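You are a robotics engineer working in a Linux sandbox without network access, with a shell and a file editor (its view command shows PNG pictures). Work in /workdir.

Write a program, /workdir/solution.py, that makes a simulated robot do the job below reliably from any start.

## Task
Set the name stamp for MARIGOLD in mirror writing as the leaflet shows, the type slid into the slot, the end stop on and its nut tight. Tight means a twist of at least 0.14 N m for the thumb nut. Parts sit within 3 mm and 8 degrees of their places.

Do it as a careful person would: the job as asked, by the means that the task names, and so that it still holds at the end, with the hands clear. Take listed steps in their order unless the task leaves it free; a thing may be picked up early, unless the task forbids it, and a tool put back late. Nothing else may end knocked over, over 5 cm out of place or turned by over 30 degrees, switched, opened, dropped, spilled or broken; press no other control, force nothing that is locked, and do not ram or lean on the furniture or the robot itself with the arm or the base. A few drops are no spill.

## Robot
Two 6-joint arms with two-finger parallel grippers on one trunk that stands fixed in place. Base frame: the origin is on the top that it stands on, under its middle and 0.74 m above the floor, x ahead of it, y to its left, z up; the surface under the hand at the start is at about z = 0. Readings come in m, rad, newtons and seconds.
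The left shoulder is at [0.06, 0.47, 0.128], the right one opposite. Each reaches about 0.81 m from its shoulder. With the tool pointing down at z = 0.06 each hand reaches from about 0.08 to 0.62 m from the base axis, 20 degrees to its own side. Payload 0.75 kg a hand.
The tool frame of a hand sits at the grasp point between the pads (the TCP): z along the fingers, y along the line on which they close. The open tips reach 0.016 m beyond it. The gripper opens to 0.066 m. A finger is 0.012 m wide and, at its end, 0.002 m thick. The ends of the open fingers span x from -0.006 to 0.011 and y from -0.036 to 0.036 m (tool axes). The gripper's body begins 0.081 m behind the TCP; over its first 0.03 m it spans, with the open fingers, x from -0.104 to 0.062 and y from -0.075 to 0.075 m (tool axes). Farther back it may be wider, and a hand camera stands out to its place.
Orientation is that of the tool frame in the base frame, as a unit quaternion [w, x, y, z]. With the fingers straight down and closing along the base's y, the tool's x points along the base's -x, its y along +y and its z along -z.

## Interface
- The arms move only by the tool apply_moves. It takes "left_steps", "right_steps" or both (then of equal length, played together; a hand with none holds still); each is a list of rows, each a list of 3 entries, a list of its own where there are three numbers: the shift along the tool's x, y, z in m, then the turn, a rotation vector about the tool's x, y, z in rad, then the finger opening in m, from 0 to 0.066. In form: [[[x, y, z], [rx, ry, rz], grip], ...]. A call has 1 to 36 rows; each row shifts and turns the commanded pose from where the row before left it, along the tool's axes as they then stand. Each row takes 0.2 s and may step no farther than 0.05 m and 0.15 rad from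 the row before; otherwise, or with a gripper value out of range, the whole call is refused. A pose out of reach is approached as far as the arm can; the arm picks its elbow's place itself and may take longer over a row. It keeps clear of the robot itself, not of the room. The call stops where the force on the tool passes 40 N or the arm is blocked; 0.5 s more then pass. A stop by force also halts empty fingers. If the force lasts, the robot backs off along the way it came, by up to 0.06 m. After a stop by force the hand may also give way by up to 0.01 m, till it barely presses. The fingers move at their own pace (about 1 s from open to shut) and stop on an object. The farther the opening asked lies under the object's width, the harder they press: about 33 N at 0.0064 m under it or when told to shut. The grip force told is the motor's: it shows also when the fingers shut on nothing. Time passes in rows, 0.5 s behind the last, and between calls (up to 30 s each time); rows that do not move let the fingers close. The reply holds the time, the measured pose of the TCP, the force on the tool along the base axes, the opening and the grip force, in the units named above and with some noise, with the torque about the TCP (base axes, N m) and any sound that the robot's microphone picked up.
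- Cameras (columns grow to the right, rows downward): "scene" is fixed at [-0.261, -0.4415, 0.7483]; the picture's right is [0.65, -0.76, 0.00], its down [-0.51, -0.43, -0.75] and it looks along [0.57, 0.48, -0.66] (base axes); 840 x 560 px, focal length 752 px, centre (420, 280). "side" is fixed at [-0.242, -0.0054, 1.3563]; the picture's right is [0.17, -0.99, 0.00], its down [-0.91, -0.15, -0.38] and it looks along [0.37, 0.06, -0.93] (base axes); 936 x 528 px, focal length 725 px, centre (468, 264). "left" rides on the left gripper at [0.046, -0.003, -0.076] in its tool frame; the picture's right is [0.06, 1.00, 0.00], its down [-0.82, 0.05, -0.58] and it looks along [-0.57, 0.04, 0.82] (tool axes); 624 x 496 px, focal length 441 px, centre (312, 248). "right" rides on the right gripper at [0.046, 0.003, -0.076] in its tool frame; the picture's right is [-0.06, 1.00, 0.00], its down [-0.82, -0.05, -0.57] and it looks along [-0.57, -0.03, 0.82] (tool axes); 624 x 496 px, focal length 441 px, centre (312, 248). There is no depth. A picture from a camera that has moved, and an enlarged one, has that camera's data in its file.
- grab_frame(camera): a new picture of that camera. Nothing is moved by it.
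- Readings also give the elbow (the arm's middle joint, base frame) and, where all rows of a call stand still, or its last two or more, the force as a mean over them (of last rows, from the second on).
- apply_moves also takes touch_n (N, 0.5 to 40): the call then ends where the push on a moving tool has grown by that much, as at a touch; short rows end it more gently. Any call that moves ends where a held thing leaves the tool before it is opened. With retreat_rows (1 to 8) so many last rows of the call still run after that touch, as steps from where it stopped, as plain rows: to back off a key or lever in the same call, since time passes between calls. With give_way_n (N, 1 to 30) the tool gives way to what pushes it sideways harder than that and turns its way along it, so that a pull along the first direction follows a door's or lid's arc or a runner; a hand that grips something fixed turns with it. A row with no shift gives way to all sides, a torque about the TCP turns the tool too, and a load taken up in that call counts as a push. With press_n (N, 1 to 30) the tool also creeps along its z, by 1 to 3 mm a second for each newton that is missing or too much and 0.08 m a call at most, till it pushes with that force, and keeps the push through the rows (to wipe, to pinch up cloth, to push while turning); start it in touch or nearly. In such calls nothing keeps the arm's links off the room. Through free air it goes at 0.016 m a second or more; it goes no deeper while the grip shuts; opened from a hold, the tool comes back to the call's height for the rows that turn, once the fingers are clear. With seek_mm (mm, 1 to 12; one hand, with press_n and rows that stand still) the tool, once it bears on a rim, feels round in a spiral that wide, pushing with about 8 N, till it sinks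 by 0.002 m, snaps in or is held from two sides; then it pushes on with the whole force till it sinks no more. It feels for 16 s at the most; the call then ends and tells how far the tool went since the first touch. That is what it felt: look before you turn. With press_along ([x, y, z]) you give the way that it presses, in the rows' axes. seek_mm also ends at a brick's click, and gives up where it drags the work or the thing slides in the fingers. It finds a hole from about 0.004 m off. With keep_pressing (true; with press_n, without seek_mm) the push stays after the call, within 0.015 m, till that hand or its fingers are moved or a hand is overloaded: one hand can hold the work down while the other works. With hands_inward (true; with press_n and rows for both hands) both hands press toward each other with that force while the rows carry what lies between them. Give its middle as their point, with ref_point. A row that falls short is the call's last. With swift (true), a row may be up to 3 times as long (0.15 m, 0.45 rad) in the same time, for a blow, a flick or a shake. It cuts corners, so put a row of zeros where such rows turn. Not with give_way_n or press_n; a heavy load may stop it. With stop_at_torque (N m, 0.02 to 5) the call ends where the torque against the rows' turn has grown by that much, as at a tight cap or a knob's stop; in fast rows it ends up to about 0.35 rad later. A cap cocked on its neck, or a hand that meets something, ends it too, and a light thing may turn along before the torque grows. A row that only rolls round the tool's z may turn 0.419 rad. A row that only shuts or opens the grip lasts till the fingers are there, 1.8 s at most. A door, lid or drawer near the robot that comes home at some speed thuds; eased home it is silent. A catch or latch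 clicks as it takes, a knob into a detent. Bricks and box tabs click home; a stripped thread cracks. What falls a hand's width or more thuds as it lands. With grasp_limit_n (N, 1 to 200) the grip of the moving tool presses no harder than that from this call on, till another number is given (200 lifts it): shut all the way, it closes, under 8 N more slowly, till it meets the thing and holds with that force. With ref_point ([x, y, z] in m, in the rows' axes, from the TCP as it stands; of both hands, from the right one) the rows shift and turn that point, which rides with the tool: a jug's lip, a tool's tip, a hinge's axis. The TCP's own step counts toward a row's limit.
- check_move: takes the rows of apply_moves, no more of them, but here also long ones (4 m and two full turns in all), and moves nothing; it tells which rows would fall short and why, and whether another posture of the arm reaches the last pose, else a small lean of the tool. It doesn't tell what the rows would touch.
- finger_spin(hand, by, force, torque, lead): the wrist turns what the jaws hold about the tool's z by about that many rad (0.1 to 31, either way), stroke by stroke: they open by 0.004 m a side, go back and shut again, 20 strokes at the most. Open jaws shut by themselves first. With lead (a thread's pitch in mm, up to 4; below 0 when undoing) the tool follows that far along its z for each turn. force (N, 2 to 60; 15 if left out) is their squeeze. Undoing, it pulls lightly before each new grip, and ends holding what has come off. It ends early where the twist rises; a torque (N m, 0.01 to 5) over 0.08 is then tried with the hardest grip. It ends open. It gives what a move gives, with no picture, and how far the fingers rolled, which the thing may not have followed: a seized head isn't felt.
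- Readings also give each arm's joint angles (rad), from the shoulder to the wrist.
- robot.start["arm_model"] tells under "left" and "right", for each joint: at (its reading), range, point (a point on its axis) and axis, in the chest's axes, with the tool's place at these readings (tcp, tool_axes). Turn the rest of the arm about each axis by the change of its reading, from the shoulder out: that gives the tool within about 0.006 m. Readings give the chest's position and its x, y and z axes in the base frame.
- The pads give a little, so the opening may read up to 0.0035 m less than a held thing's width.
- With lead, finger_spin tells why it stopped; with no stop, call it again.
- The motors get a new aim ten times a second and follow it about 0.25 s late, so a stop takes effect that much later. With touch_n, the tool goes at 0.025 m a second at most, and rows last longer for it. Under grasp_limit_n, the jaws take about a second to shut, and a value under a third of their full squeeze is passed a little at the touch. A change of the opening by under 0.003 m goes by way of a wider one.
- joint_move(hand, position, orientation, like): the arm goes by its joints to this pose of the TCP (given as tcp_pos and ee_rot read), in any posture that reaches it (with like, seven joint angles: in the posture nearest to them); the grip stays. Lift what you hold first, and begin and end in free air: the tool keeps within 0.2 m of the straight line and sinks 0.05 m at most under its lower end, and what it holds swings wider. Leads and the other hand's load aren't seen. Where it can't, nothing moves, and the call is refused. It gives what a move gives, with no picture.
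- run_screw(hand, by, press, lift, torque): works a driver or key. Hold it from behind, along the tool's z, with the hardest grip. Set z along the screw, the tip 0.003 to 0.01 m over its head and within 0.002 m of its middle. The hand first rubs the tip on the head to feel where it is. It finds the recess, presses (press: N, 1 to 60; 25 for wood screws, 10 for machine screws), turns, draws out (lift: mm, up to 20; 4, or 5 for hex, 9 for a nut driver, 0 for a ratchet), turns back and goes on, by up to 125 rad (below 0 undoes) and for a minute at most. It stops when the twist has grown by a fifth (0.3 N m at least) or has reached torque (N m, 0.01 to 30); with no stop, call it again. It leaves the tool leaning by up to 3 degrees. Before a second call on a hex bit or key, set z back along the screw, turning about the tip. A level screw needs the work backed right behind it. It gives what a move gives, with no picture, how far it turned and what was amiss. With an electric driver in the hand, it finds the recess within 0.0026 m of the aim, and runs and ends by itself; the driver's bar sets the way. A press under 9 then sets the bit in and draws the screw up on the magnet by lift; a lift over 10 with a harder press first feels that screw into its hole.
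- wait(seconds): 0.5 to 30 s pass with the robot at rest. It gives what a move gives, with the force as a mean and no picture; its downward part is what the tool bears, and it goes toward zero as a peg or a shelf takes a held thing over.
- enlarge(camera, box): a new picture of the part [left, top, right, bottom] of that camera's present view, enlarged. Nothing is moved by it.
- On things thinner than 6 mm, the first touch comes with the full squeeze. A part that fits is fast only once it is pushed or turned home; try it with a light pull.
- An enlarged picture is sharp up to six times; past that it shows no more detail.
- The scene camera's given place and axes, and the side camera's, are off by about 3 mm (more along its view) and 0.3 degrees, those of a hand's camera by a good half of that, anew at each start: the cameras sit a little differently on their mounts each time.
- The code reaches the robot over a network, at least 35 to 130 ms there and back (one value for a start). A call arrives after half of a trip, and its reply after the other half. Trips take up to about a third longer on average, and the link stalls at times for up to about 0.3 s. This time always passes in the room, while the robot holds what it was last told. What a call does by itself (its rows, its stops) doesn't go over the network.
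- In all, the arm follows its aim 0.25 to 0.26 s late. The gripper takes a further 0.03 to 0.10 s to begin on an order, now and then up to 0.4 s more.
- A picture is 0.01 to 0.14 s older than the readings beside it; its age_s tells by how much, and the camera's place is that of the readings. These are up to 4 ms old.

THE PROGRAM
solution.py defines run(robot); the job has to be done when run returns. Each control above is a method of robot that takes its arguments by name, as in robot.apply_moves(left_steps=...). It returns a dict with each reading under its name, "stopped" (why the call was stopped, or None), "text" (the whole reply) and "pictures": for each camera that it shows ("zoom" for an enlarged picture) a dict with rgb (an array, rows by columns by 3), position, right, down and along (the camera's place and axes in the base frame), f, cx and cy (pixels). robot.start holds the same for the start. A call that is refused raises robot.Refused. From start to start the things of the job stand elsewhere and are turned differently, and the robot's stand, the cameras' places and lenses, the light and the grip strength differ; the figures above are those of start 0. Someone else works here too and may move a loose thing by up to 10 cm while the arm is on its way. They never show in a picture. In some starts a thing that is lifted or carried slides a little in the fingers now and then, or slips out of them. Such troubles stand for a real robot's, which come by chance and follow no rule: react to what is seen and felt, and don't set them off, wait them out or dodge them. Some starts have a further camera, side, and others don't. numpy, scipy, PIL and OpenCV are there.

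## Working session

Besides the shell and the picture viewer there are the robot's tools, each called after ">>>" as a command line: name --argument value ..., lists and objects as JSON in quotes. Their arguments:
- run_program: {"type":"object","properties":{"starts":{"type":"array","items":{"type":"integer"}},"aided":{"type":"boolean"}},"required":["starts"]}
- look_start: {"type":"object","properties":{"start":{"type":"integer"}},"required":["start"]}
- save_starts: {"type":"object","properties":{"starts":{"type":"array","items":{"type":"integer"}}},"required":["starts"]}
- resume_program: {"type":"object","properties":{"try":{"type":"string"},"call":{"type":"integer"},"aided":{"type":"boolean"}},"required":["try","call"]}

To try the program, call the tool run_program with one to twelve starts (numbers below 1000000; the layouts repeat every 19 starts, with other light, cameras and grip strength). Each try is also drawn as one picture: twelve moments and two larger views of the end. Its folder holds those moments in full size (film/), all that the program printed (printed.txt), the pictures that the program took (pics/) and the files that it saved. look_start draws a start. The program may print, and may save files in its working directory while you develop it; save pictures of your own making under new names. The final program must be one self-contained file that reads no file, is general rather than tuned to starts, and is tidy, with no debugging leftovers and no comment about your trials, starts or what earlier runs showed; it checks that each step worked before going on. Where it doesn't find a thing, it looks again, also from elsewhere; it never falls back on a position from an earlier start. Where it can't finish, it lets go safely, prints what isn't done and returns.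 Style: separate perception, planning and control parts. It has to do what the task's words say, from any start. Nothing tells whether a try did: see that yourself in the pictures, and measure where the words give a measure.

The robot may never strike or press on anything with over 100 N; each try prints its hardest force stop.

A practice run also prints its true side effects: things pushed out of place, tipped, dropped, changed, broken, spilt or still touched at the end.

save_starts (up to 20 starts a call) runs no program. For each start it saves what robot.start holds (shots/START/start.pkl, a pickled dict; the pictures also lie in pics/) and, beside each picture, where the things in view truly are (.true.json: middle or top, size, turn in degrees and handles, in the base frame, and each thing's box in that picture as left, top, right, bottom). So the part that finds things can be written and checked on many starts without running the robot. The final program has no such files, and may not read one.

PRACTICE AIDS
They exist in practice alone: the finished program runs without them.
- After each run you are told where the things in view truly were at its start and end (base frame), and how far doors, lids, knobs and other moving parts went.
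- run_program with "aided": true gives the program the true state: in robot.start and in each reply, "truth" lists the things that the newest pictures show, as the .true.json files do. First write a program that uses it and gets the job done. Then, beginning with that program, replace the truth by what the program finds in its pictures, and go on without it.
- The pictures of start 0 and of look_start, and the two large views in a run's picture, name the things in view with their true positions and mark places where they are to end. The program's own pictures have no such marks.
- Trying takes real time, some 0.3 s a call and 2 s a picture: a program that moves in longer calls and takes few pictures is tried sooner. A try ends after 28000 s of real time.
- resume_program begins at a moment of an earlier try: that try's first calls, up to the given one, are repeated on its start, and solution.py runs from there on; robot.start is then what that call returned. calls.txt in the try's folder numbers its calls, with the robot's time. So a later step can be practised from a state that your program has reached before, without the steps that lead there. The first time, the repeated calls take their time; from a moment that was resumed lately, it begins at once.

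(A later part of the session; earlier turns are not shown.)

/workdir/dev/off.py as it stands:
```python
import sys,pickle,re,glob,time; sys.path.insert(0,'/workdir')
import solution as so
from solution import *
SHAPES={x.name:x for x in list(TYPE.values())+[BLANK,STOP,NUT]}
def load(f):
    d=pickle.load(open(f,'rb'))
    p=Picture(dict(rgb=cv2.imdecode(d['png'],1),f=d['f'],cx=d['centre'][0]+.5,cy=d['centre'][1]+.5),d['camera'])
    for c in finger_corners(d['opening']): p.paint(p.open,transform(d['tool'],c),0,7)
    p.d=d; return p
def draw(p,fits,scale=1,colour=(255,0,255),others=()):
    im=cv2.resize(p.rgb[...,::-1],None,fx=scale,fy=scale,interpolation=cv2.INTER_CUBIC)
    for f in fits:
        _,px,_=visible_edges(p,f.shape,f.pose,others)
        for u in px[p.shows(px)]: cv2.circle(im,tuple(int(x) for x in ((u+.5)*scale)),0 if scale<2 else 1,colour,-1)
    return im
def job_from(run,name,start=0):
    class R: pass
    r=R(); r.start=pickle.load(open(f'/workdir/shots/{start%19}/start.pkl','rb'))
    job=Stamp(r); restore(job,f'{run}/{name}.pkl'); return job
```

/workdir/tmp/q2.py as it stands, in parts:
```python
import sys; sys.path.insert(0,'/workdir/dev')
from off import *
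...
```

```bash
cd /workdir && for s in 3 7 11; do echo "=== $s"; awk '/STEP tighten_nut/{f=1} f' runs/016_start$s/log.txt | cut -c1-200 | head -90; done
```

```text
=== 3
[444] STEP tighten_nut
[444]   take thumb nut at [297.7 255.5   0. ] 0 left tilt 0 x [-1.  0.]  open 44 cost 0.0 goal [190.   0.]
[446]       take p151 thumb nut 0.85 1.00 [-0.6  1.8  0.9] [-0.  -0.1  0. ]
[447]       glide by grip err [-2.3  1.   0.2] [-0.   0.  -0.2] F [-0.8 -0.8  4.3]
[448]       grip p152 thumb nut 0.86 1.00 [ 0.8 -0.8  0.9] [ 0.  -0.1  0. ]
[449]       glide by grip err [-1.7  0.3 -0.3] [ 0.1 -0.   0.1] F [ 0.2 -0.2  3.4]
[450]       grip p153 thumb nut 0.86 1.00 [-0.4  0.1  0. ] [0.1 0.  0. ]
[453]       settle by grip from [-2.   0.5 -0.3] [ 0.2 -0.   0.1] n=3 to [ 0.6 -0.8  1.4] [-0.2 -0.3  0.1]
[455]       load p154 0.86 0.59 [ 0.  -0.1  1.1] [ 0. -0.  0.] op 18.7 
[456]       glide by rise err [ 0.1 -0.3  1. ] [-0.  0. -0.] F [ 0.3 -0.9 -5.1]
[456]   put down [190.   0.   0.] -90
[458]       load p155 0.91 0.60 [-0.1  0.1 -0.1] [-0.  0. -0.] op 18.7 
[459]       glide by put_down err [-0.5 -0.2  0.4] [-0.5 -0.1  0.1] F [-0.3  0.7  2.5]
[460]       glide by put_down err [-0.6  0.3 -1.2] [-0.3 -0.   0.1] F [0.4 0.7 7.6]
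[463]       glide by withdraw err [-0.  -0.8  1.4] [-0.3 -0.1  0. ] F [ 0.5 -1.7 -4.5]
[463]   take thumb nut at [190.   0.   0.] -90 right tilt 0 x [-1.  0.]  open 44 cost 0.0 goal [0. 0.]
[466]       take p156 thumb nut 0.83 1.00 [ 1.2 -1.1  1.1] [-0.  0. -0.]
[467]       glide by grip err [ 0.2 -0.4 -0.9] [ 0.2 -0.1 -0.3] F [0.4 0.1 3.5]
[468]       grip p157 thumb nut 0.90 1.00 [-0.6  0.9  0.8] [ 0. -0. -0.]
[469]       glide by grip err [ 1.4  0.1 -0.6] [ 0.2  0.  -0.2] F [0.2 1.3 3.3]
[470]       grip p158 thumb nut 0.89 1.00 [ 0.1 -0.2  0.2] [-0.1  0.   0. ]
[474]       settle by grip from [ 1.5 -0.  -0.4] [ 0.1  0.  -0.2] n=4 to [-0.8 -0.2 -0.7] [ 0.   0.3 -0. ]
[476]       load p159 0.86 0.58 [-0.2  0.  -3.6] [  0.1 -15.    0. ] op 18.5 REANCHORED
[477]       glide by rise err [-0.1 -0.3 -1. ] [ 0.3 -0.1  0.2] F [ 0.9  3.  -4.5]
[480]       load p160 0.85 0.58 [ 0. -0. -0.] [ 0.4 -0.   0.1] op 18.5 
[480]       holder_in p160 holder 0.96 0.32 [0.1 0.2 0.5] [-0.   0.1  0. ]
[481]       glide by lower_into err [ 0.1  1.2 -1.9] [-0.4  0.2  0.3] F [0.9 1.  8.1]
[482]       load p161 0.83 0.58 [-0.  -0.   0.1] [ 0.3 -0.   0.1] op 18.5 
[482]       holder_in p161 holder 0.93 0.28 [0.1 0.1 0.3] [-0.1 -0.1  0. ]
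[487]       settle by lower_into from [ 0.  1. -3.] [-0.7 -0.2  0.3] n=5 to [-0.6 -1.8 -3.4] [-0.9  0.8 -0.9]
[488]       load p162 0.95 0.60 [ 3.2 -0.   5.2] [-0.1 11.4 -0. ] op 18.3 REANCHORED
[488]       holder_in p162 holder 0.92 0.31 [-0.4  0.1  0.8] [-0.1 -0.3  0.1]
[493]       settle by lower_into from [-4.7 -4.6  1.3] [-7.7  9.7 -1. ] n=5 to [-0.9 -0.2  2.9] [-5.4  5.7  1. ]
[494]       load p163 0.90 0.62 [-1.2  0.2 -0.3] [  0.1 -14.2   0. ] op 18.3 REANCHORED
[494]       holder_in p163 holder 0.90 0.30 [-0.6 -0.  -0.1] [-0.1 -0.4  0. ]
[499]       settle by lower_into from [-0.3  0.5  1.9] [ 2.8 -5.9  1. ] n=5 to [-0.5  1.1  2.2] [ 2.9 -3.8 -0.4]
[500]       glide by lower_into err [-0.9  0.4 -4.5] [-0.   0.2  0.2] F [ 6.7  8.2 -3.1]
[501]       load p164 0.82 0.62 [-0.1 -0.3  0. ] [0.4 0.1 0.1] op 18.3 
[501]       holder_in p164 holder 0.88 0.31 [-0.6 -0.3  0.4] [ 0.1 -0.5  0. ]
[501]     lowered [-0.1  0.8  2.2] [-0.   0.3 -0.2]
[502]       glide by start_nut err [-1.  -0.2 -5.9] [-0.6  0.3  0.4] F [ 1.   1.4 12.5]
[503] STOPPED apply_moves stopped in row 8 (right hand): the held thing left the tool; the commanded pose is now the measured one
[504] MISHAP in send stopped in row 8 (right hand): the held thing left the tool; the commanded pose is now the measured one
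[504]   RECOVER
[507]       glide by rise err [0.6 1.5 1. ] [ 0.2  0.  -0.2] F [ 0.7  0.3 -5.3]
[509]   holder p165 right sc 0.93 seen 0.64 [-0.  -0.2 -0.1] [-0.2  1.5  0.1]
[509]   inspect right [334.1 -83.3] p165
[511]   holder p166 right sc 0.92 seen 0.95 [0.4 0.3 1. ] [-0.   0.9 -0. ]
[511]   inspect right [334.1 -83.3] p166
[514]   holder p167 right sc 0.89 seen 0.54 [-0.   0.1 -0.3] [-0.3  1.9  0.1]
[514]   inspect right [334.1 -83.3] p167
[517]   holder p168 left sc 0.91 seen 0.36 [-0.1  0.2  0.2] [-0.   0.1  0. ]
[517]   inspect left [430  90] p168
[519]   inspect left [380 270] p169
[521]   inspect left [230 260] p170
[523]   holder p171 left sc 0.93 seen 0.13 [ 0.6  0.7 -0.6] [-0.1 -0.4  0.1]
[523]   inspect left [100 230] p171
[525]   holder p172 left sc 0.96 seen 0.31 [-1.6  0.5  1.5] [-0.3  0.1 -0.1]
[525]   inspect left [110  70] p172
[527]   holder p173 left sc 0.95 seen 0.57 [-0.1  0.5  0.3] [-0.1 -0.   0. ]
[527]   inspect left [240  80] p173
[530]   holder p174 right sc 0.89 seen 0.42 [-0.4 -0.2 -1.2] [-0.5  0.8  0.1]
[530]   inspect right [430 -90] p174
[532]   inspect right [ 380 -270] p175
[534]   inspect right [ 230 -260] p176
[536]   inspect right [ 100 -230] p177
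[538]   holder p178 right sc 0.87 seen 0.41 [-1.5  0.5  2. ] [ 0.1  0.5 -0.1]
[538]   inspect right [110 -70] p178
[540]   holder p179 right sc 0.94 seen 0.49 [0.1 0.4 1.4] [-0.   0.5 -0.1]
[540]   inspect right [240 -80] p179
=== 7
[421] STEP tighten_nut
[421]   take thumb nut at [ 366.8 -100.1   -0. ] 0 right tilt 0 x [-0.8 -0.6]  open 44 cost 0.0 goal [0. 0.]
[423]       take p149 thumb nut 0.86 1.00 [-0.6 -0.1  0.9] [0. 0. 0.]
[424]       glide by grip err [ 0.4 -0.1 -0.4] [ 0.2 -0.2  0.1] F [0.4 0.7 3.2]
[425]       grip p150 thumb nut 0.88 1.00 [-0.6 -0.3  0.2] [-0.1  0.1  0. ]
[426]       glide by grip err [-0.2 -0.4  0.1] [ 0.1 -0.1 -0. ] F [1.4 0.6 2.4]
[427]       grip p151 thumb nut 0.88 1.00 [ 0.   0.1 -0. ] [-0.1  0.1 -0. ]
[429]       load p152 0.83 0.56 [-0.  -0.  -2.6] [-0.5  0.1 -0. ] op 18.7 
[430]       glide by rise err [-0.5  1.   0.5] [0.  0.  0.1] F [ 1.3  0.2 -5.3]
[432]       load p153 0.86 0.57 [-0.   0.1 -2.9] [ -0.  -15.3   0. ] op 18.7 REANCHORED
[432]       holder_in p153 holder 0.82 0.30 [-0.4  0.2  0.6] [-0.2  0.1  0.1]
[433]       glide by lower_into err [-0.3  0.6 -0.5] [ 0.1  0.  -0.2] F [ 4.1  6.9 -0.8]
[434]       load p154 0.85 0.59 [ 0.3  0.3 -3.5] [ -0.3 -19.4  -0.1] op 18.7 REANCHORED
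[434]       holder_in p154 holder 0.87 0.27 [-0.6  0.   0.7] [-0.1 -0.3 -0. ]
[439]       settle by lower_into from [-0.7  1.  -5.1] [ 13.6 -14.5  -0.4] n=5 to [-0.5 -1.1 -5.8] [ 9.6 -8.3 -4.2]
[440]       load p155 0.84 0.57 [ 0.2  0.1 -0.4] [ 0.1 -0.1  0.1] op 18.7 
[440]       holder_in p155 holder 0.86 0.29 [-0.1  0.5  0.7] [-0.2 -0.5 -0. ]
[445]       settle by lower_into from [-0.1 -0.5 -6.1] [ 9.4 -8.6 -4.1] n=5 to [-0.5 -2.6 -5. ] [ 6.3 -5.2 -6.4]
[446]       load p156 0.90 0.56 [ 1.  -0.3  3.9] [ 0.3 15.9  0.2] op 18.7 REANCHORED
[446]       holder_in p156 holder 0.85 0.29 [-0.9  0.9  0.6] [-0.1 -0.4  0.1]
[451]       settle by lower_into from [-2.6 -4.3 -2.1] [-5.3  5.8 -6.4] n=5 to [-1.3 -0.5 -1.3] [-3.9  2.7 -3.2]
[452]       glide by lower_into err [-1.9  0.2 -5.6] [-0.4  0.2  0.2] F [ -5.4 -11.5   9.3]
[453]       load p157 0.91 0.59 [-2.2 -0.3  2.8] [ 0.7 -0.9  0.2] op 18.7 REANCHORED
[453]       holder_in p157 holder 0.90 0.27 [-0.2  0.2  0.3] [-0.1 -0.5  0. ]
[453]     lowered [-0.1  0.4  0.7] [-1.1  0.3 -0.1]
[454]       glide by start_nut err [-0.2 -0.2 -4.3] [-0.3 -0.1  0.1] F [-2.2 -3.2 13.3]
[455]       roll 5.47 twist -0.05 op 20.5 grip 33.0
[457] STOPPED apply_moves stopped in row 16 (right hand): the force on the tool passed its limit at 55 N (the readings are from after the stop); the commanded pose is now the measured one
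[458] MISHAP in send stopped in row 16 (right hand): the force on the tool passed its limit at 55 N (the readings are from after the stop); the commanded pose is now the measured one
[458]   RECOVER
[459]       glide by rise err [ 0.  -1.7 -1.4] [-0.3  0.  -0.1] F [ 0.2  0.5 -4. ]
[462]       holder_in p158 holder 0.90 0.17 [0.3 0.3 2.3] [ 0.2  0.5 -0.1]
[462]       regrip_nut p158 thumb nut 0.88 1.00 [-0.6  0.1 -2.6] [-0.  -0.5 -0. ]
[463]       glide by regrip_nut err [28.8 -6.2 -3.7] [-3.6  3.4 -0.3] F [-5.8 -6.6 -0.2]
[464]       holder_in p159 holder 0.90 0.29 [-0.2  0.2  1. ] [ 0.2  0.6 -0.1]
[464]       regrip_nut p159 thumb nut 0.81 0.61 [-0.   0.5  0.1] [-0.1 -0.1  0. ]
[465]       glide by regrip_nut err [28.4 -6.5 -4.3] [-3.7  3.9 -0.1] F [-6.7 -6.3  1.8]
[466]       holder_in p160 holder 0.92 0.30 [0.  0.3 1.2] [ 0.2  0.5 -0. ]
[466]       regrip_nut p160 thumb nut 0.83 0.58 [-0.1  0.5 -0. ] [-0.1 -0.   0. ]
[467]       glide by regrip_nut err [28.  -6.5 -4.7] [-3.5  3.7 -0. ] F [-6.8 -6.9  2.2]
[468] MISHAP in regrip_nut the fingers miss the nut
[468]   RECOVER
[471]       glide by rise err [20.2 -0.9 -1.3] [-3.3  3.7  0.8] F [ 0.   0.5 -3.9]
[473]       roll 0.11 twist 0.08 op 31.9 grip 0.1
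[474]       holder_in p161 holder 0.86 0.22 [ 0.6 -0.2  1.6] [ 0.2  0.4 -0.1]
[474]       regrip_nut p161 thumb nut 0.90 1.00 [-0.5  0.1  0. ] [-0.1 -0.3  0. ]
[475]       glide by regrip_nut err [26.8 -5.9 -6.6] [-3.7  3.9  0.2] F [-8.2 -8.3  5.8]
[476]       holder_in p162 holder 0.94 0.30 [-0.5 -0.2  0.2] [0.2 0.4 0. ]
[476]       regrip_nut p162 thumb nut 0.70 0.73 [0.  0.8 0.4] [-0.1  0.   0. ]
[477]       glide by regrip_nut err [29.  -6.8 -4.1] [-3.6  3.8 -0.3] F [-6.2 -5.5  3. ]
[478]       holder_in p163 holder 0.92 0.29 [-0.  -0.4  0.2] [ 0.2  0.5 -0.1]
[478]       regrip_nut p163 thumb nut 0.78 0.66 [-0.1  0.7 -0.1] [-0.2 -0.1  0. ]
[479]       glide by regrip_nut err [29.5 -7.7 -4.5] [-3.4  3.6 -0.1] F [-7.1 -7.3  1. ]
[480] MISHAP in regrip_nut the fingers miss the nut
[480]   RECOVER
[483]       glide by rise err [19.9 -0.5 -1.1] [-3.3  3.7  0.8] F [ 0.2  1.6 -4.9]
[486]       holder_in p164 holder 0.88 0.22 [0.3 0.4 1.9] [0.2 0.4 0. ]
[486]       regrip_nut p164 thumb nut 0.91 1.00 [-0.5  0.2 -0.1] [-0.2 -0.3  0. ]
[487]       glide by regrip_nut err [25.8 -6.3 -6.6] [-3.7  3.7  0.2] F [-6.6 -8.2  5.3]
[488]       holder_in p165 holder 0.92 0.33 [-0.  -0.4  0.5] [0.1 0.4 0. ]
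[488]       regrip_nut p165 thumb nut 0.76 0.72 [ 0.1  0.7 -0.1] [-0.1 -0.1  0. ]
[489]       glide by regrip_nut err [29.4 -7.2 -4.6] [-3.9  3.5 -0.3] F [-8.  -7.2  1.8]
[490]       holder_in p166 holder 0.92 0.29 [ 0.4 -0.   1. ] [ 0.2  0.4 -0.1]
[490]       regrip_nut p166 thumb nut 0.78 0.70 [-0.1  0.7  0.4] [-0.2 -0.   0. ]
[491]       glide by regrip_nut err [29.4 -7.4 -3.7] [-3.5  3.5 -0.3] F [-7.4 -7.   1.4]
[492] MISHAP in regrip_nut the fingers miss the nut
[492]   RECOVER
[495]       glide by rise err [20.2 -1.  -0.5] [-3.3  3.7  0.7] F [ 1.1  0.4 -4.2]
[498]       holder_in p167 holder 0.91 0.21 [-0.2  0.4  1.6] [ 0.2  0.5 -0.1]
[498]       regrip_nut p167 thumb nut 0.86 1.00 [-0.5  0.1 -0.5] [-0.2 -0.3  0. ]
[499]       glide by regrip_nut err [27.6 -7.4 -6.5] [-3.7  3.9  0.2] F [-6.7 -5.8  5.9]
[500]       holder_in p168 holder 0.92 0.30 [-0.  -0.2  0.9] [ 0.2  0.4 -0. ]
[500]       regrip_nut p168 thumb nut 0.69 0.69 [-0.   0.7  0.4] [-0.1 -0.1  0. ]
[501]       glide by regrip_nut err [29.  -7.7 -4.5] [-3.7  3.6 -0.3] F [-7.3 -5.6  2.1]
[502]       holder_in p169 holder 0.93 0.30 [0.1 0.3 1. ] [0.2 0.4 0. ]
[502]       regrip_nut p169 thumb nut 0.74 0.69 [-0.1  0.7 -0.1] [-0.2  0.1  0. ]
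[503]       glide by regrip_nut err [29.7 -7.3 -4. ] [-3.5  3.6 -0.3] F [-6.6 -7.8  2.6]
[504] MISHAP in regrip_nut the fingers miss the nut
[504]   RECOVER
[507]       glide by rise err [20.3 -1.3 -1. ] [-3.4  3.8  0.6] F [ 1.1  0.6 -3.9]
[510]       holder_in p170 holder 0.91 0.21 [ 0.3 -0.1  1.4] [ 0.2  0.5 -0. ]
[510]       regrip_nut p170 thumb nut 0.91 1.00 [-0.5  0.2 -0.2] [-0.1 -0.3 -0. ]
[511]       glide by regrip_nut err [27.1 -7.9 -7. ] [-3.7  3.7 -0. ] F [-6.5 -8.   6.3]
[512]       holder_in p171 holder 0.94 0.30 [-0.5  0.4  0.7] [0.2 0.4 0.1]
[512]       regrip_nut p171 thumb nut 0.80 0.70 [ 0.1  0.6 -0.2] [-0.1 -0.1  0. ]
[513]       glide by regrip_nut err [29.3 -7.7 -3.8] [-3.5  3.6  0. ] F [-6.  -4.8  2.5]
[514]       holder_in p172 holder 0.93 0.29 [-0.1 -0.1  0.4] [ 0.2  0.5 -0.1]
[514]       regrip_nut p172 thumb nut 0.78 0.67 [0.  0.7 0.3] [-0.1  0.   0. ]
[515]       glide by regrip_nut err [28.8 -7.3 -3.4] [-3.4  3.2 -0.3] F [-7.1 -6.   2.4]
[516] MISHAP in regrip_nut the fingers miss the nut
=== 11
[378] STEP tighten_nut
[378]   take thumb nut at [215.4  93.7  -0. ] 0 left tilt 0 x [-1.  0.]  open 44 cost 0.0 goal [0. 0.]
[380]       take p132 thumb nut 0.85 1.00 [-0.2  0.   1.1] [-0. -0. -0.]
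[381]       glide by grip err [-0.1  0.1 -2.7] [ 0.1 -0.1  0. ] F [ 0.2 -2.   3.6]
[382]       grip p133 thumb nut 0.87 1.00 [ 0.2 -0.3  0.8] [ 0.1 -0.  -0. ]
[383]       glide by grip err [-0.2  0.5 -2.4] [ 0.  -0.2  0. ] F [ 1.3 -1.5  2.6]
[384]       grip p134 thumb nut 0.84 1.00 [-0.4  0.1 -0.2] [-0.  -0.1 -0. ]
[385]       settle by grip from [-0.6  0.6 -2.5] [ 0.  -0.2 -0. ] n=1 to [-0.5  0.5 -0.8] [ 0.  -0.2 -0. ]
[387]       load p135 0.85 0.60 [-0.   0.1 -1.4] [-0.2  0.  -0. ] op 18.7 
[388]       glide by rise err [ 0.5 -0.  -3.1] [-0.   0.1  0.5] F [ 0.1 -0.5 -5.4]
[390]       load p136 0.77 0.59 [ 0.3 -0.1 -4.1] [ -0.5 -15.4  -0.1] op 18.7 REANCHORED
[390]       holder_in p136 holder 0.93 0.43 [-0.1  0.1 -0.3] [-0.3 -0.8  0.1]
[391]       glide by lower_into err [-0.3  0.  -1.8] [ 0.1 -0.3  0.2] F [  6.1 -13.   -1.6]
[392]       load p137 0.77 0.64 [-1.7  0.2  5.9] [ 0.2 -0.   0. ] op 18.7 
[392]       holder_in p137 holder 0.86 0.29 [ 0.1 -0.5  0.3] [-0.2 -0.6 -0. ]
[394]       settle by lower_into from [-0.  -0.5  3.7] [0.2 0.1 0. ] n=2 to [-0.4 -0.1 -1.1] [ 0.1  0.1 -0. ]
[395]       load p138 0.78 0.64 [-0.  0.  0.] [-0.1  0.  -0. ] op 18.7 
[395]       holder_in p138 holder 0.88 0.30 [ 0.3  0.  -0.1] [-0.1 -0.7 -0.1]
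[396]       glide by lower_into err [-0.  -0.5 -1.2] [-0.2 -0.1  0.3] F [ 1.  -1.6  6. ]
[397]       load p139 0.89 0.62 [ 1.4 -0.  -2.2] [-0.7 -2.8 -0.2] op 18.7 REANCHORED
[397]       holder_in p139 holder 0.87 0.28 [ 0.2  0.3 -0.1] [-0.  -0.6 -0.1]
[397]     lowered [0.4 0.1 2. ] [-1.1  2.7 -0.2]
[398]       glide by start_nut err [-0.5  0.7 -5.6] [0.2 0.1 0.2] F [  5.5 -10.2   0.3]
[399] STOPPED apply_moves stopped in row 17 (left hand): the held thing left the tool; the commanded pose is now the measured one
[400] MISHAP in send stopped in row 17 (left hand): the held thing left the tool; the commanded pose is now the measured one
[400]   RECOVER
[403]       glide by rise err [ 0.6 -1.   1.1] [-0.3  0.1 -0.1] F [ 0.1  0.3 -5. ]
[405]   holder p140 left sc 0.90 seen 0.64 [ 0.1 -0.3  0.9] [0.1 0.1 0. ]
[405]   inspect left [287.9 -31. ] p140
[407]   holder p141 left sc 0.90 seen 0.90 [ 0.  -0.5 -0.9] [ 0.5  0.7 -0. ]
[407]   inspect left [287.9 -31. ] p141
[410]   holder p142 left sc 0.86 seen 0.54 [-0.  -0.5 -1.2] [-0.3  0.6  0.1]
[410]   inspect left [287.9 -31. ] p142
[412]   holder p143 left sc 0.83 seen 0.67 [-0.2  0.2  0.6] [0.4 0.4 0. ]
[412]   inspect left [430  90] p143
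[414]   holder p144 left sc 0.96 seen 0.51 [ 0.1 -0.4  0.5] [0.1 0.1 0.1]
[414]   inspect left [380 270] p144
[416]   holder p145 left sc 0.95 seen 0.65 [-0.4  0.6  0.1] [ 0.2 -0.1  0.1]
[416]   inspect left [230 260] p145
[418]   holder p146 left sc 0.97 seen 0.15 [0.5 0.  1.2] [-0.6 -1.7 -0.1]
[418]   inspect left [100 230] p146
[420]   holder p147 left sc 0.90 seen 0.55 [-0.6 -0.2  0.1] [0.2 0.1 0. ]
[420]   inspect left [110  70] p147
[422]   holder p148 left sc 0.92 seen 0.89 [ 0.2 -0.7  0.4] [ 0.4 -0.2  0.2]
[422]   inspect left [240  80] p148
[425]   holder p149 right sc 0.85 seen 0.69 [-0.4 -0.2 -0.1] [0.1 0.2 0.1]
[425]   inspect right [430 -90] p149
[427]   holder p150 right sc 0.92 seen 0.22 [0.9 0.7 0.9] [ 0.3 -0.3 -0.3]
[427]   inspect right [ 380 -270] p150
[429]   holder p151 right sc 0.91 seen 0.27 [-0.2  0.2  2.6] [ 0.6 -0.2 -0. ]
[429]   inspect right [ 230 -260] p151
[431]   holder p152 right sc 0.94 seen 0.22 [0.5 1.  2.5] [ 0.9 -0.5 -0.1]
[431]   inspect right [ 100 -230] p152
[433]   holder p153 right sc 0.87 seen 0.65 [-1. -0.  1.] [ 0.1 -0.   0.1]
[433]   inspect right [110 -70] p153
[435]   holder p154 right sc 0.92 seen 0.60 [-1.2  0.5  0.4] [0.3 0.3 0.2]
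[435]   inspect right [240 -80] p154
```

```bash
cd /workdir && cat dev/mont.py && cat > tmp/crop.py <<'EOF'
import sys; sys.path.insert(0,'/workdir/dev')
from off import *
out=sys.argv[1]; cols=int(sys.argv[2]); tiles=[]
box=eval(sys.argv[3]); sc=float(sys.argv[4])
for f in sys.argv[5:]:
    if f.endswith('.jpg'): im=cv2.imread(f)
    else: im=cv2.imdecode(pickle.load(open(f,'rb'))['png'],1)[...,::-1]
    im=cv2.resize(im[box[1]:box[3],box[0]:box[2]],None,fx=sc,fy=sc,interpolation=cv2.INTER_CUBIC)
    cv2.putText(im,f.replace('runs/',''),(4,14),0,.45,(0,255,255),1); tiles.append(im)
while len(tiles)%cols: tiles.append(tiles[0]*0)
cv2.imwrite(out,np.vstack([np.hstack(tiles[i:i+cols]) for i in range(0,len(tiles),cols)]))
EOF
python3 tmp/crop.py tmp/m.png 4 "(200,130,420,350)" 1.8 runs/016_start3/p15{4,9}.pkl runs/016_start3/p16{1,2}.pkl runs/016_start7/p15{2,3,4,7}.pkl runs/016_start11/p13{5,6,7,9}.pkl
python3 tmp/crop.py tmp/m2.png 4 "(200,130,420,350)" 1.8 runs/016_start3/p15{4,9}.jpg runs/016_start3/p16{1,2}.jpg runs/016_start7/p15{2,3,4,7}.jpg runs/016_start11/p13{5,6,7,9}.jpg
```

```text
import sys, numpy as np, cv2
def montage(ims, cols, size=None):
    if size is None: size=(ims[0].shape[1], ims[0].shape[0])
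    ims=[cv2.resize(i,size,interpolation=cv2.INTER_AREA if i.shape[1]>size[0] else cv2.INTER_CUBIC) for i in ims]
    while len(ims)%cols: ims.append(np.zeros_like(ims[0]))
    return np.vstack([np.hstack(ims[i:i+cols]) for i in range(0,len(ims),cols)])
if __name__=='__main__':
    out=sys.argv[1]; cols=int(sys.argv[2]); w=int(sys.argv[3])
    ims=[cv2.imread(f) for f in sys.argv[4:]]
    h=int(w*ims[0].shape[0]/ims[0].shape[1])
    ims=[cv2.resize(i,(w,h),interpolation=cv2.INTER_AREA) for i in ims]
    for i,f in zip(ims,sys.argv[4:]):
        cv2.putText(i,f[-28:],(3,14),cv2.FONT_HERSHEY_SIMPLEX,0.45,(0,255,255),1)
    cv2.imwrite(out,montage(ims,cols))
```

View /workdir/tmp/m.png

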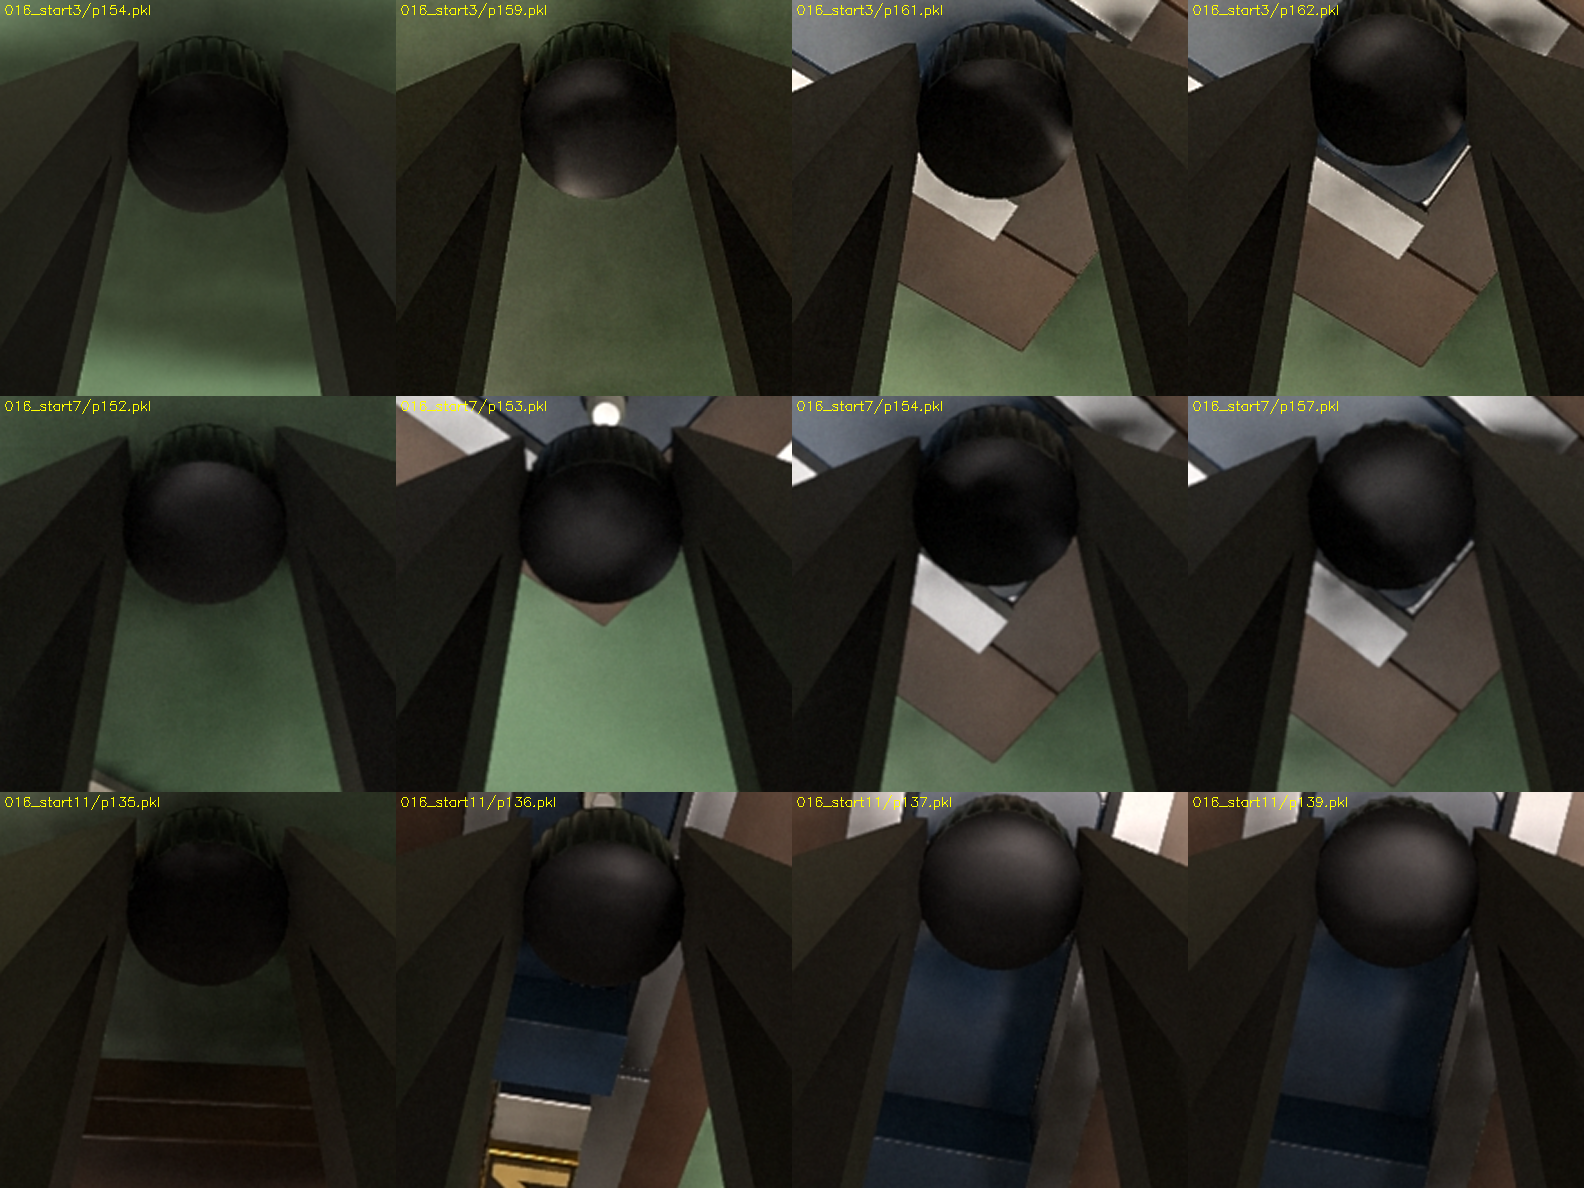

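View /workdir/tmp/m2.png

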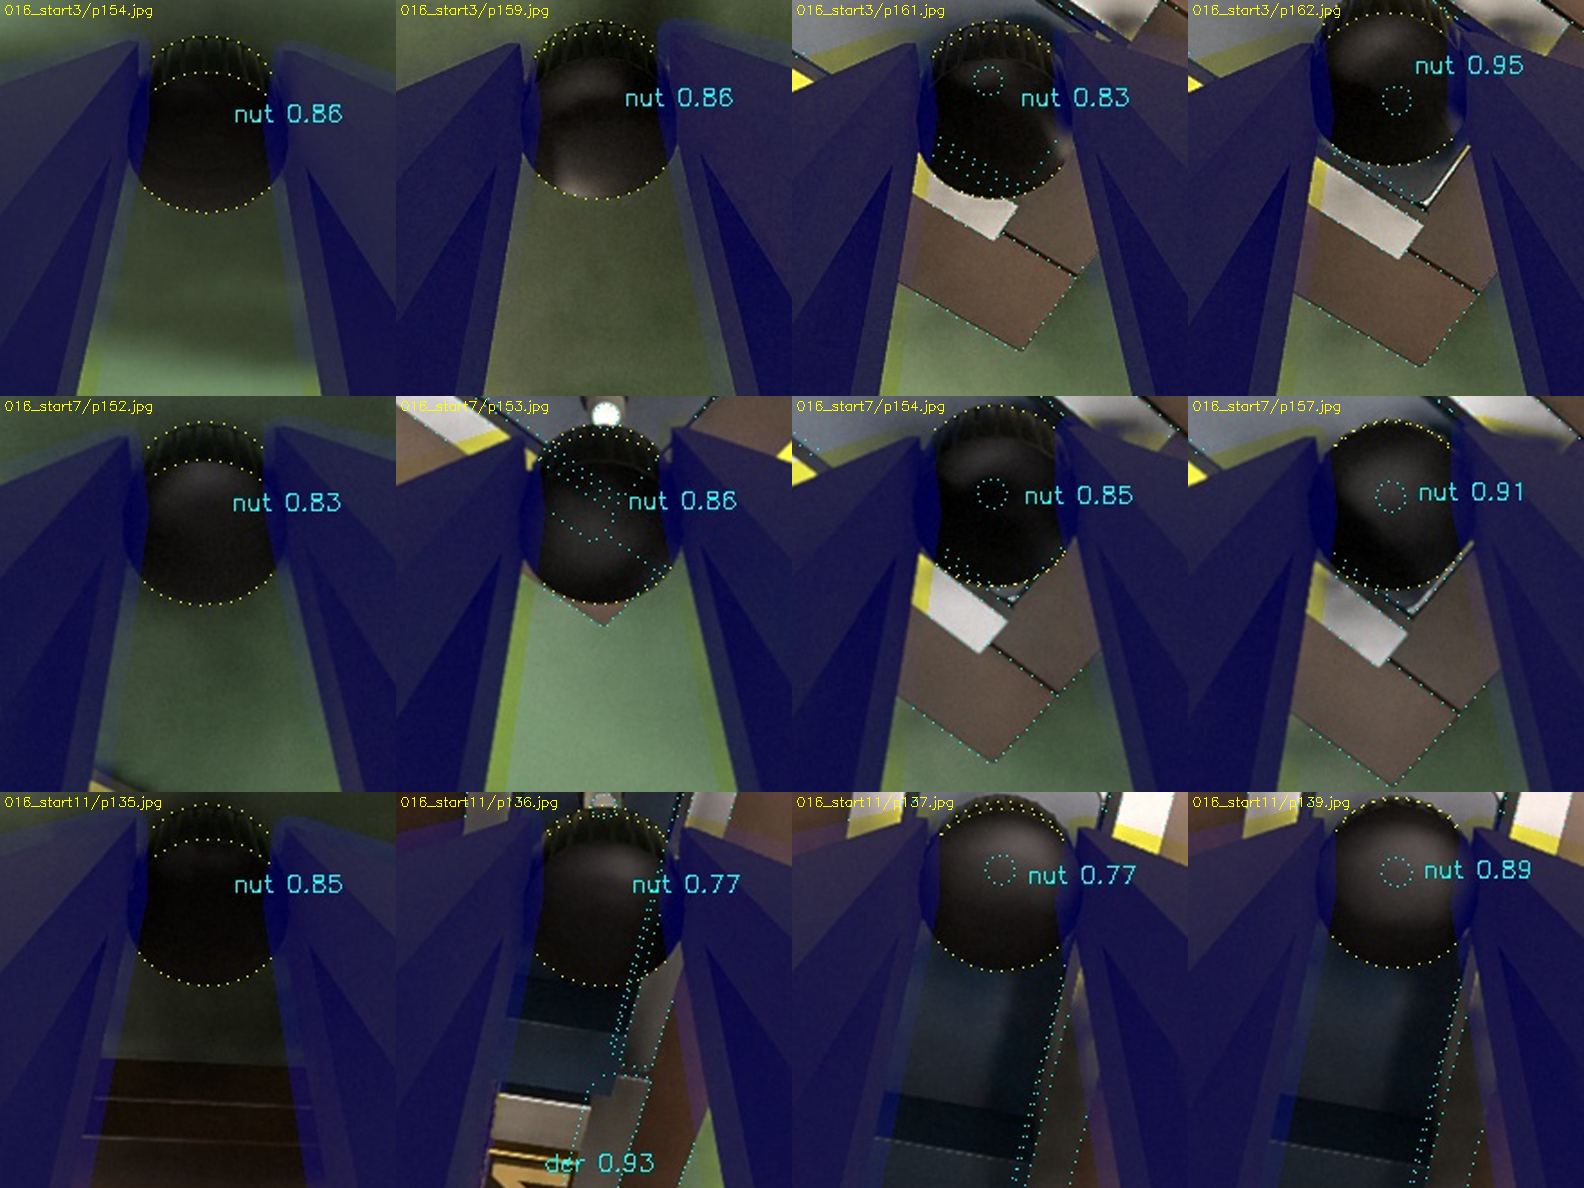

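```bash
cd /workdir && sed -n '453,466p' runs/016_start7/calls.txt | cut -c1-330; python3 - <<'EOF'
import pickle,numpy as np
np.set_printoptions(precision=3,suppress=True)
for n in range(156,163):
    d=pickle.load(open(f'/workdir/runs/016_start7/p{n}.pkl','rb')); print(n,d['call'],d['angles'],d['tool'][:3,3])
EOF
grep -n "STOPPED\|MISHAP" runs/016_start*/log.txt | grep -v "fingers miss" | cut -c1-170
```

```text
453 779.6 s grab_frame
454 781.7 s apply_moves
455 786.4 s apply_moves
456 789.2 s apply_moves
457 792.9 s apply_moves
458 793.9 s joint_move
459 795.8 s apply_moves
460 796.7 s apply_moves
461 797.7 s apply_moves
462 797.9 s grab_frame
463 801.1 s apply_moves
464 801.3 s grab_frame
465 804.1 s apply_moves
466 804.3 s grab_frame
156 446 [ 1.1    0.202  2.018 -0.248  0.483 -2.688] [278.575 -84.611  50.984]
157 453 [ 1.094  0.246  1.916 -0.169  0.67  -2.658] [278.686 -87.422  49.375]
158 462 [ 1.223  0.204  1.923 -0.141  0.773 -2.848] [220.342 -80.427  59.512]
159 464 [ 1.114  0.337  1.707 -0.01   1.014 -3.058] [253.359 -77.737  56.122]
160 466 [ 1.117  0.337  1.71  -0.019  1.005 -3.053] [253.87  -77.07   55.469]
161 474 [ 1.239  0.192  1.855 -0.157  0.878 -2.717] [219.709 -75.892  81.154]
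162 476 [ 1.112  0.332  1.707 -0.019  1.014 -2.927] [255.678 -78.449  58.36 ]
runs/016_start0/log.txt:442:[511] STOPPED apply_moves stopped in row 16 (right hand): the torque grew by the amount asked; the commanded pose is now the measured one
runs/016_start0/log.txt:443:[512] MISHAP in send stopped in row 16 (right hand): the torque grew by the amount asked; the commanded pose is now the measured one
runs/016_start11/log.txt:361:[399] STOPPED apply_moves stopped in row 17 (left hand): the held thing left the tool; the commanded pose is now the measured one
runs/016_start11/log.txt:362:[400] MISHAP in send stopped in row 17 (left hand): the held thing left the tool; the commanded pose is now the measured one
runs/016_start12/log.txt:166:[198] STOPPED apply_moves stopped in row 5 (right hand): the force on the tool passed its limit at 46 N (the readings are from after the stop
runs/016_start12/log.txt:167:[199] MISHAP in send stopped in row 5 (right hand): the force on the tool passed its limit at 46 N (the readings are from after the stop); th
runs/016_start12/log.txt:245:[282] STOPPED apply_moves stopped in row 13 (right hand): the force on the tool passed its limit at 40 N (the readings are from after the sto
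runs/016_start12/log.txt:246:[283] MISHAP in send stopped in row 13 (right hand): the force on the tool passed its limit at 40 N (the readings are from after the stop); t
runs/016_start12/log.txt:468:[529] STOPPED apply_moves stopped in row 15 (right hand): the torque grew by the amount asked; the commanded pose is now the measured one
runs/016_start12/log.txt:469:[530] MISHAP in send stopped in row 15 (right hand): the torque grew by the amount asked; the commanded pose is now the measured one
runs/016_start2/log.txt:284:[316] STOPPED apply_moves stopped in row 7 (left hand): the force on the tool changed by as much as was asked; the commanded pose now lies on 
runs/016_start2/log.txt:285:[317] MISHAP in send stopped in row 7 (left hand): the force on the tool changed by as much as was asked; the commanded pose now lies on the r
runs/016_start2/log.txt:395:[441] STOPPED apply_moves stopped in row 16 (left hand): the torque grew by the amount asked; the commanded pose is now the measured one
runs/016_start2/log.txt:396:[442] MISHAP in send stopped in row 16 (left hand): the torque grew by the amount asked; the commanded pose is now the measured one
runs/016_start3/log.txt:85:[124] STOPPED apply_moves stopped in row 4 (right hand): the force on the tool passed its limit at 48 N (the readings are from after the stop);
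runs/016_start3/log.txt:86:[125] MISHAP in send stopped in row 4 (right hand): the force on the tool passed its limit at 48 N (the readings are from after the stop); the 
runs/016_start3/log.txt:436:[503] STOPPED apply_moves stopped in row 8 (right hand): the held thing left the tool; the commanded pose is now the measured one
runs/016_start3/log.txt:437:[504] MISHAP in send stopped in row 8 (right hand): the held thing left the tool; the commanded pose is now the measured one
runs/016_start4/log.txt:136:[171] STOPPED apply_moves stopped in row 4 (right hand): the force on the tool passed its limit at 51 N (the readings are from after the stop)
runs/016_start4/log.txt:137:[172] MISHAP in send stopped in row 4 (right hand): the force on the tool passed its limit at 51 N (the readings are from after the stop); the
runs/016_start4/log.txt:210:[250] STOPPED apply_moves stopped in row 5 (left hand): the force on the tool passed its limit at 40 N (the readings are from after the stop);
runs/016_start4/log.txt:211:[251] MISHAP in send stopped in row 5 (left hand): the force on the tool passed its limit at 40 N (the readings are from after the stop); the 
runs/016_start4/log.txt:265:[306] STOPPED apply_moves stopped in row 7 (right hand): the held thing left the tool; the commanded pose is now the measured one
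runs/016_start4/log.txt:266:[307] MISHAP in send stopped in row 7 (right hand): the held thing left the tool; the commanded pose is now the measured one
runs/016_start7/log.txt:111:[143] STOPPED apply_moves stopped in row 13 (left hand): the force on the tool passed its limit at 40 N (the readings are from after the stop)
runs/016_start7/log.txt:112:[144] MISHAP in send stopped in row 13 (left hand): the force on the tool passed its limit at 40 N (the readings are from after the stop); the
runs/016_start7/log.txt:150:[183] STOPPED apply_moves stopped in row 13 (left hand): the force on the tool passed its limit at 40 N (the readings are from after the stop)
runs/016_start7/log.txt:151:[184] MISHAP in send stopped in row 13 (left hand): the force on the tool passed its limit at 40 N (the readings are from after the stop); the
runs/016_start7/log.txt:189:[222] STOPPED apply_moves stopped in row 12 (left hand): the force on the tool passed its limit at 40 N (the readings are from after the stop)
runs/016_start7/log.txt:190:[223] MISHAP in send stopped in row 12 (left hand): the force on the tool passed its limit at 40 N (the readings are from after the stop); the
runs/016_start7/log.txt:231:[267] STOPPED apply_moves stopped in row 14 (right hand): the force on the tool passed its limit at 40 N (the readings are from after the stop
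runs/016_start7/log.txt:232:[268] MISHAP in send stopped in row 14 (right hand): the force on the tool passed its limit at 40 N (the readings are from after the stop); th
runs/016_start7/log.txt:414:[457] STOPPED apply_moves stopped in row 16 (right hand): the force on the tool passed its limit at 55 N (the readings are from after the stop
runs/016_start7/log.txt:415:[458] MISHAP in send stopped in row 16 (right hand): the force on the tool passed its limit at 55 N (the readings are from after the stop); th
runs/016_start7/log.txt:569:[608] MISHAP in regrip_nut the nut is not seen on the stud
runs/016_start8/log.txt:116:[150] STOPPED apply_moves stopped in row 13 (left hand): the force on the tool passed its limit at 40 N (the readings are from after the stop)
runs/016_start8/log.txt:117:[151] MISHAP in send stopped in row 13 (left hand): the force on the tool passed its limit at 40 N (the readings are from after the stop); the
runs/016_start8/log.txt:155:[189] STOPPED apply_moves stopped in row 13 (left hand): the force on the tool passed its limit at 40 N (the readings are from after the stop)
runs/016_start8/log.txt:156:[190] MISHAP in send stopped in row 13 (left hand): the force on the tool passed its limit at 40 N (the readings are from after the stop); the
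runs/016_start8/log.txt:516:[582] STOPPED apply_moves stopped in row 15 (right hand): the torque grew by the amount asked; the commanded pose is now the measured one
runs/016_start8/log.txt:517:[583] MISHAP in send stopped in row 15 (right hand): the torque grew by the amount asked; the commanded pose is now the measured one
runs/016_start9/log.txt:50:[94] MISHAP in lower_into the blank is not seen in the hand
runs/016_start9/log.txt:55:[97] MISHAP in put_down the blank is not seen in the hand
runs/016_start9/log.txt:60:[100] MISHAP in put_down the blank is not seen in the hand
runs/016_start9/log.txt:65:[103] MISHAP in put_down the blank is not seen in the hand
runs/016_start9/log.txt:186:[220] STOPPED apply_moves stopped in row 5 (right hand): the force on the tool passed its limit at 50 N (the readings are from after the stop)
runs/016_start9/log.txt:187:[221] MISHAP in send stopped in row 5 (right hand): the force on the tool passed its limit at 50 N (the readings are from after the stop); the
runs/016_start9/log.txt:257:[297] STOPPED apply_moves stopped in row 5 (right hand): the force on the tool passed its limit at 46 N (the readings are from after the stop)
runs/016_start9/log.txt:258:[298] MISHAP in send stopped in row 5 (right hand): the force on the tool passed its limit at 46 N (the readings are from after the stop); the
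```

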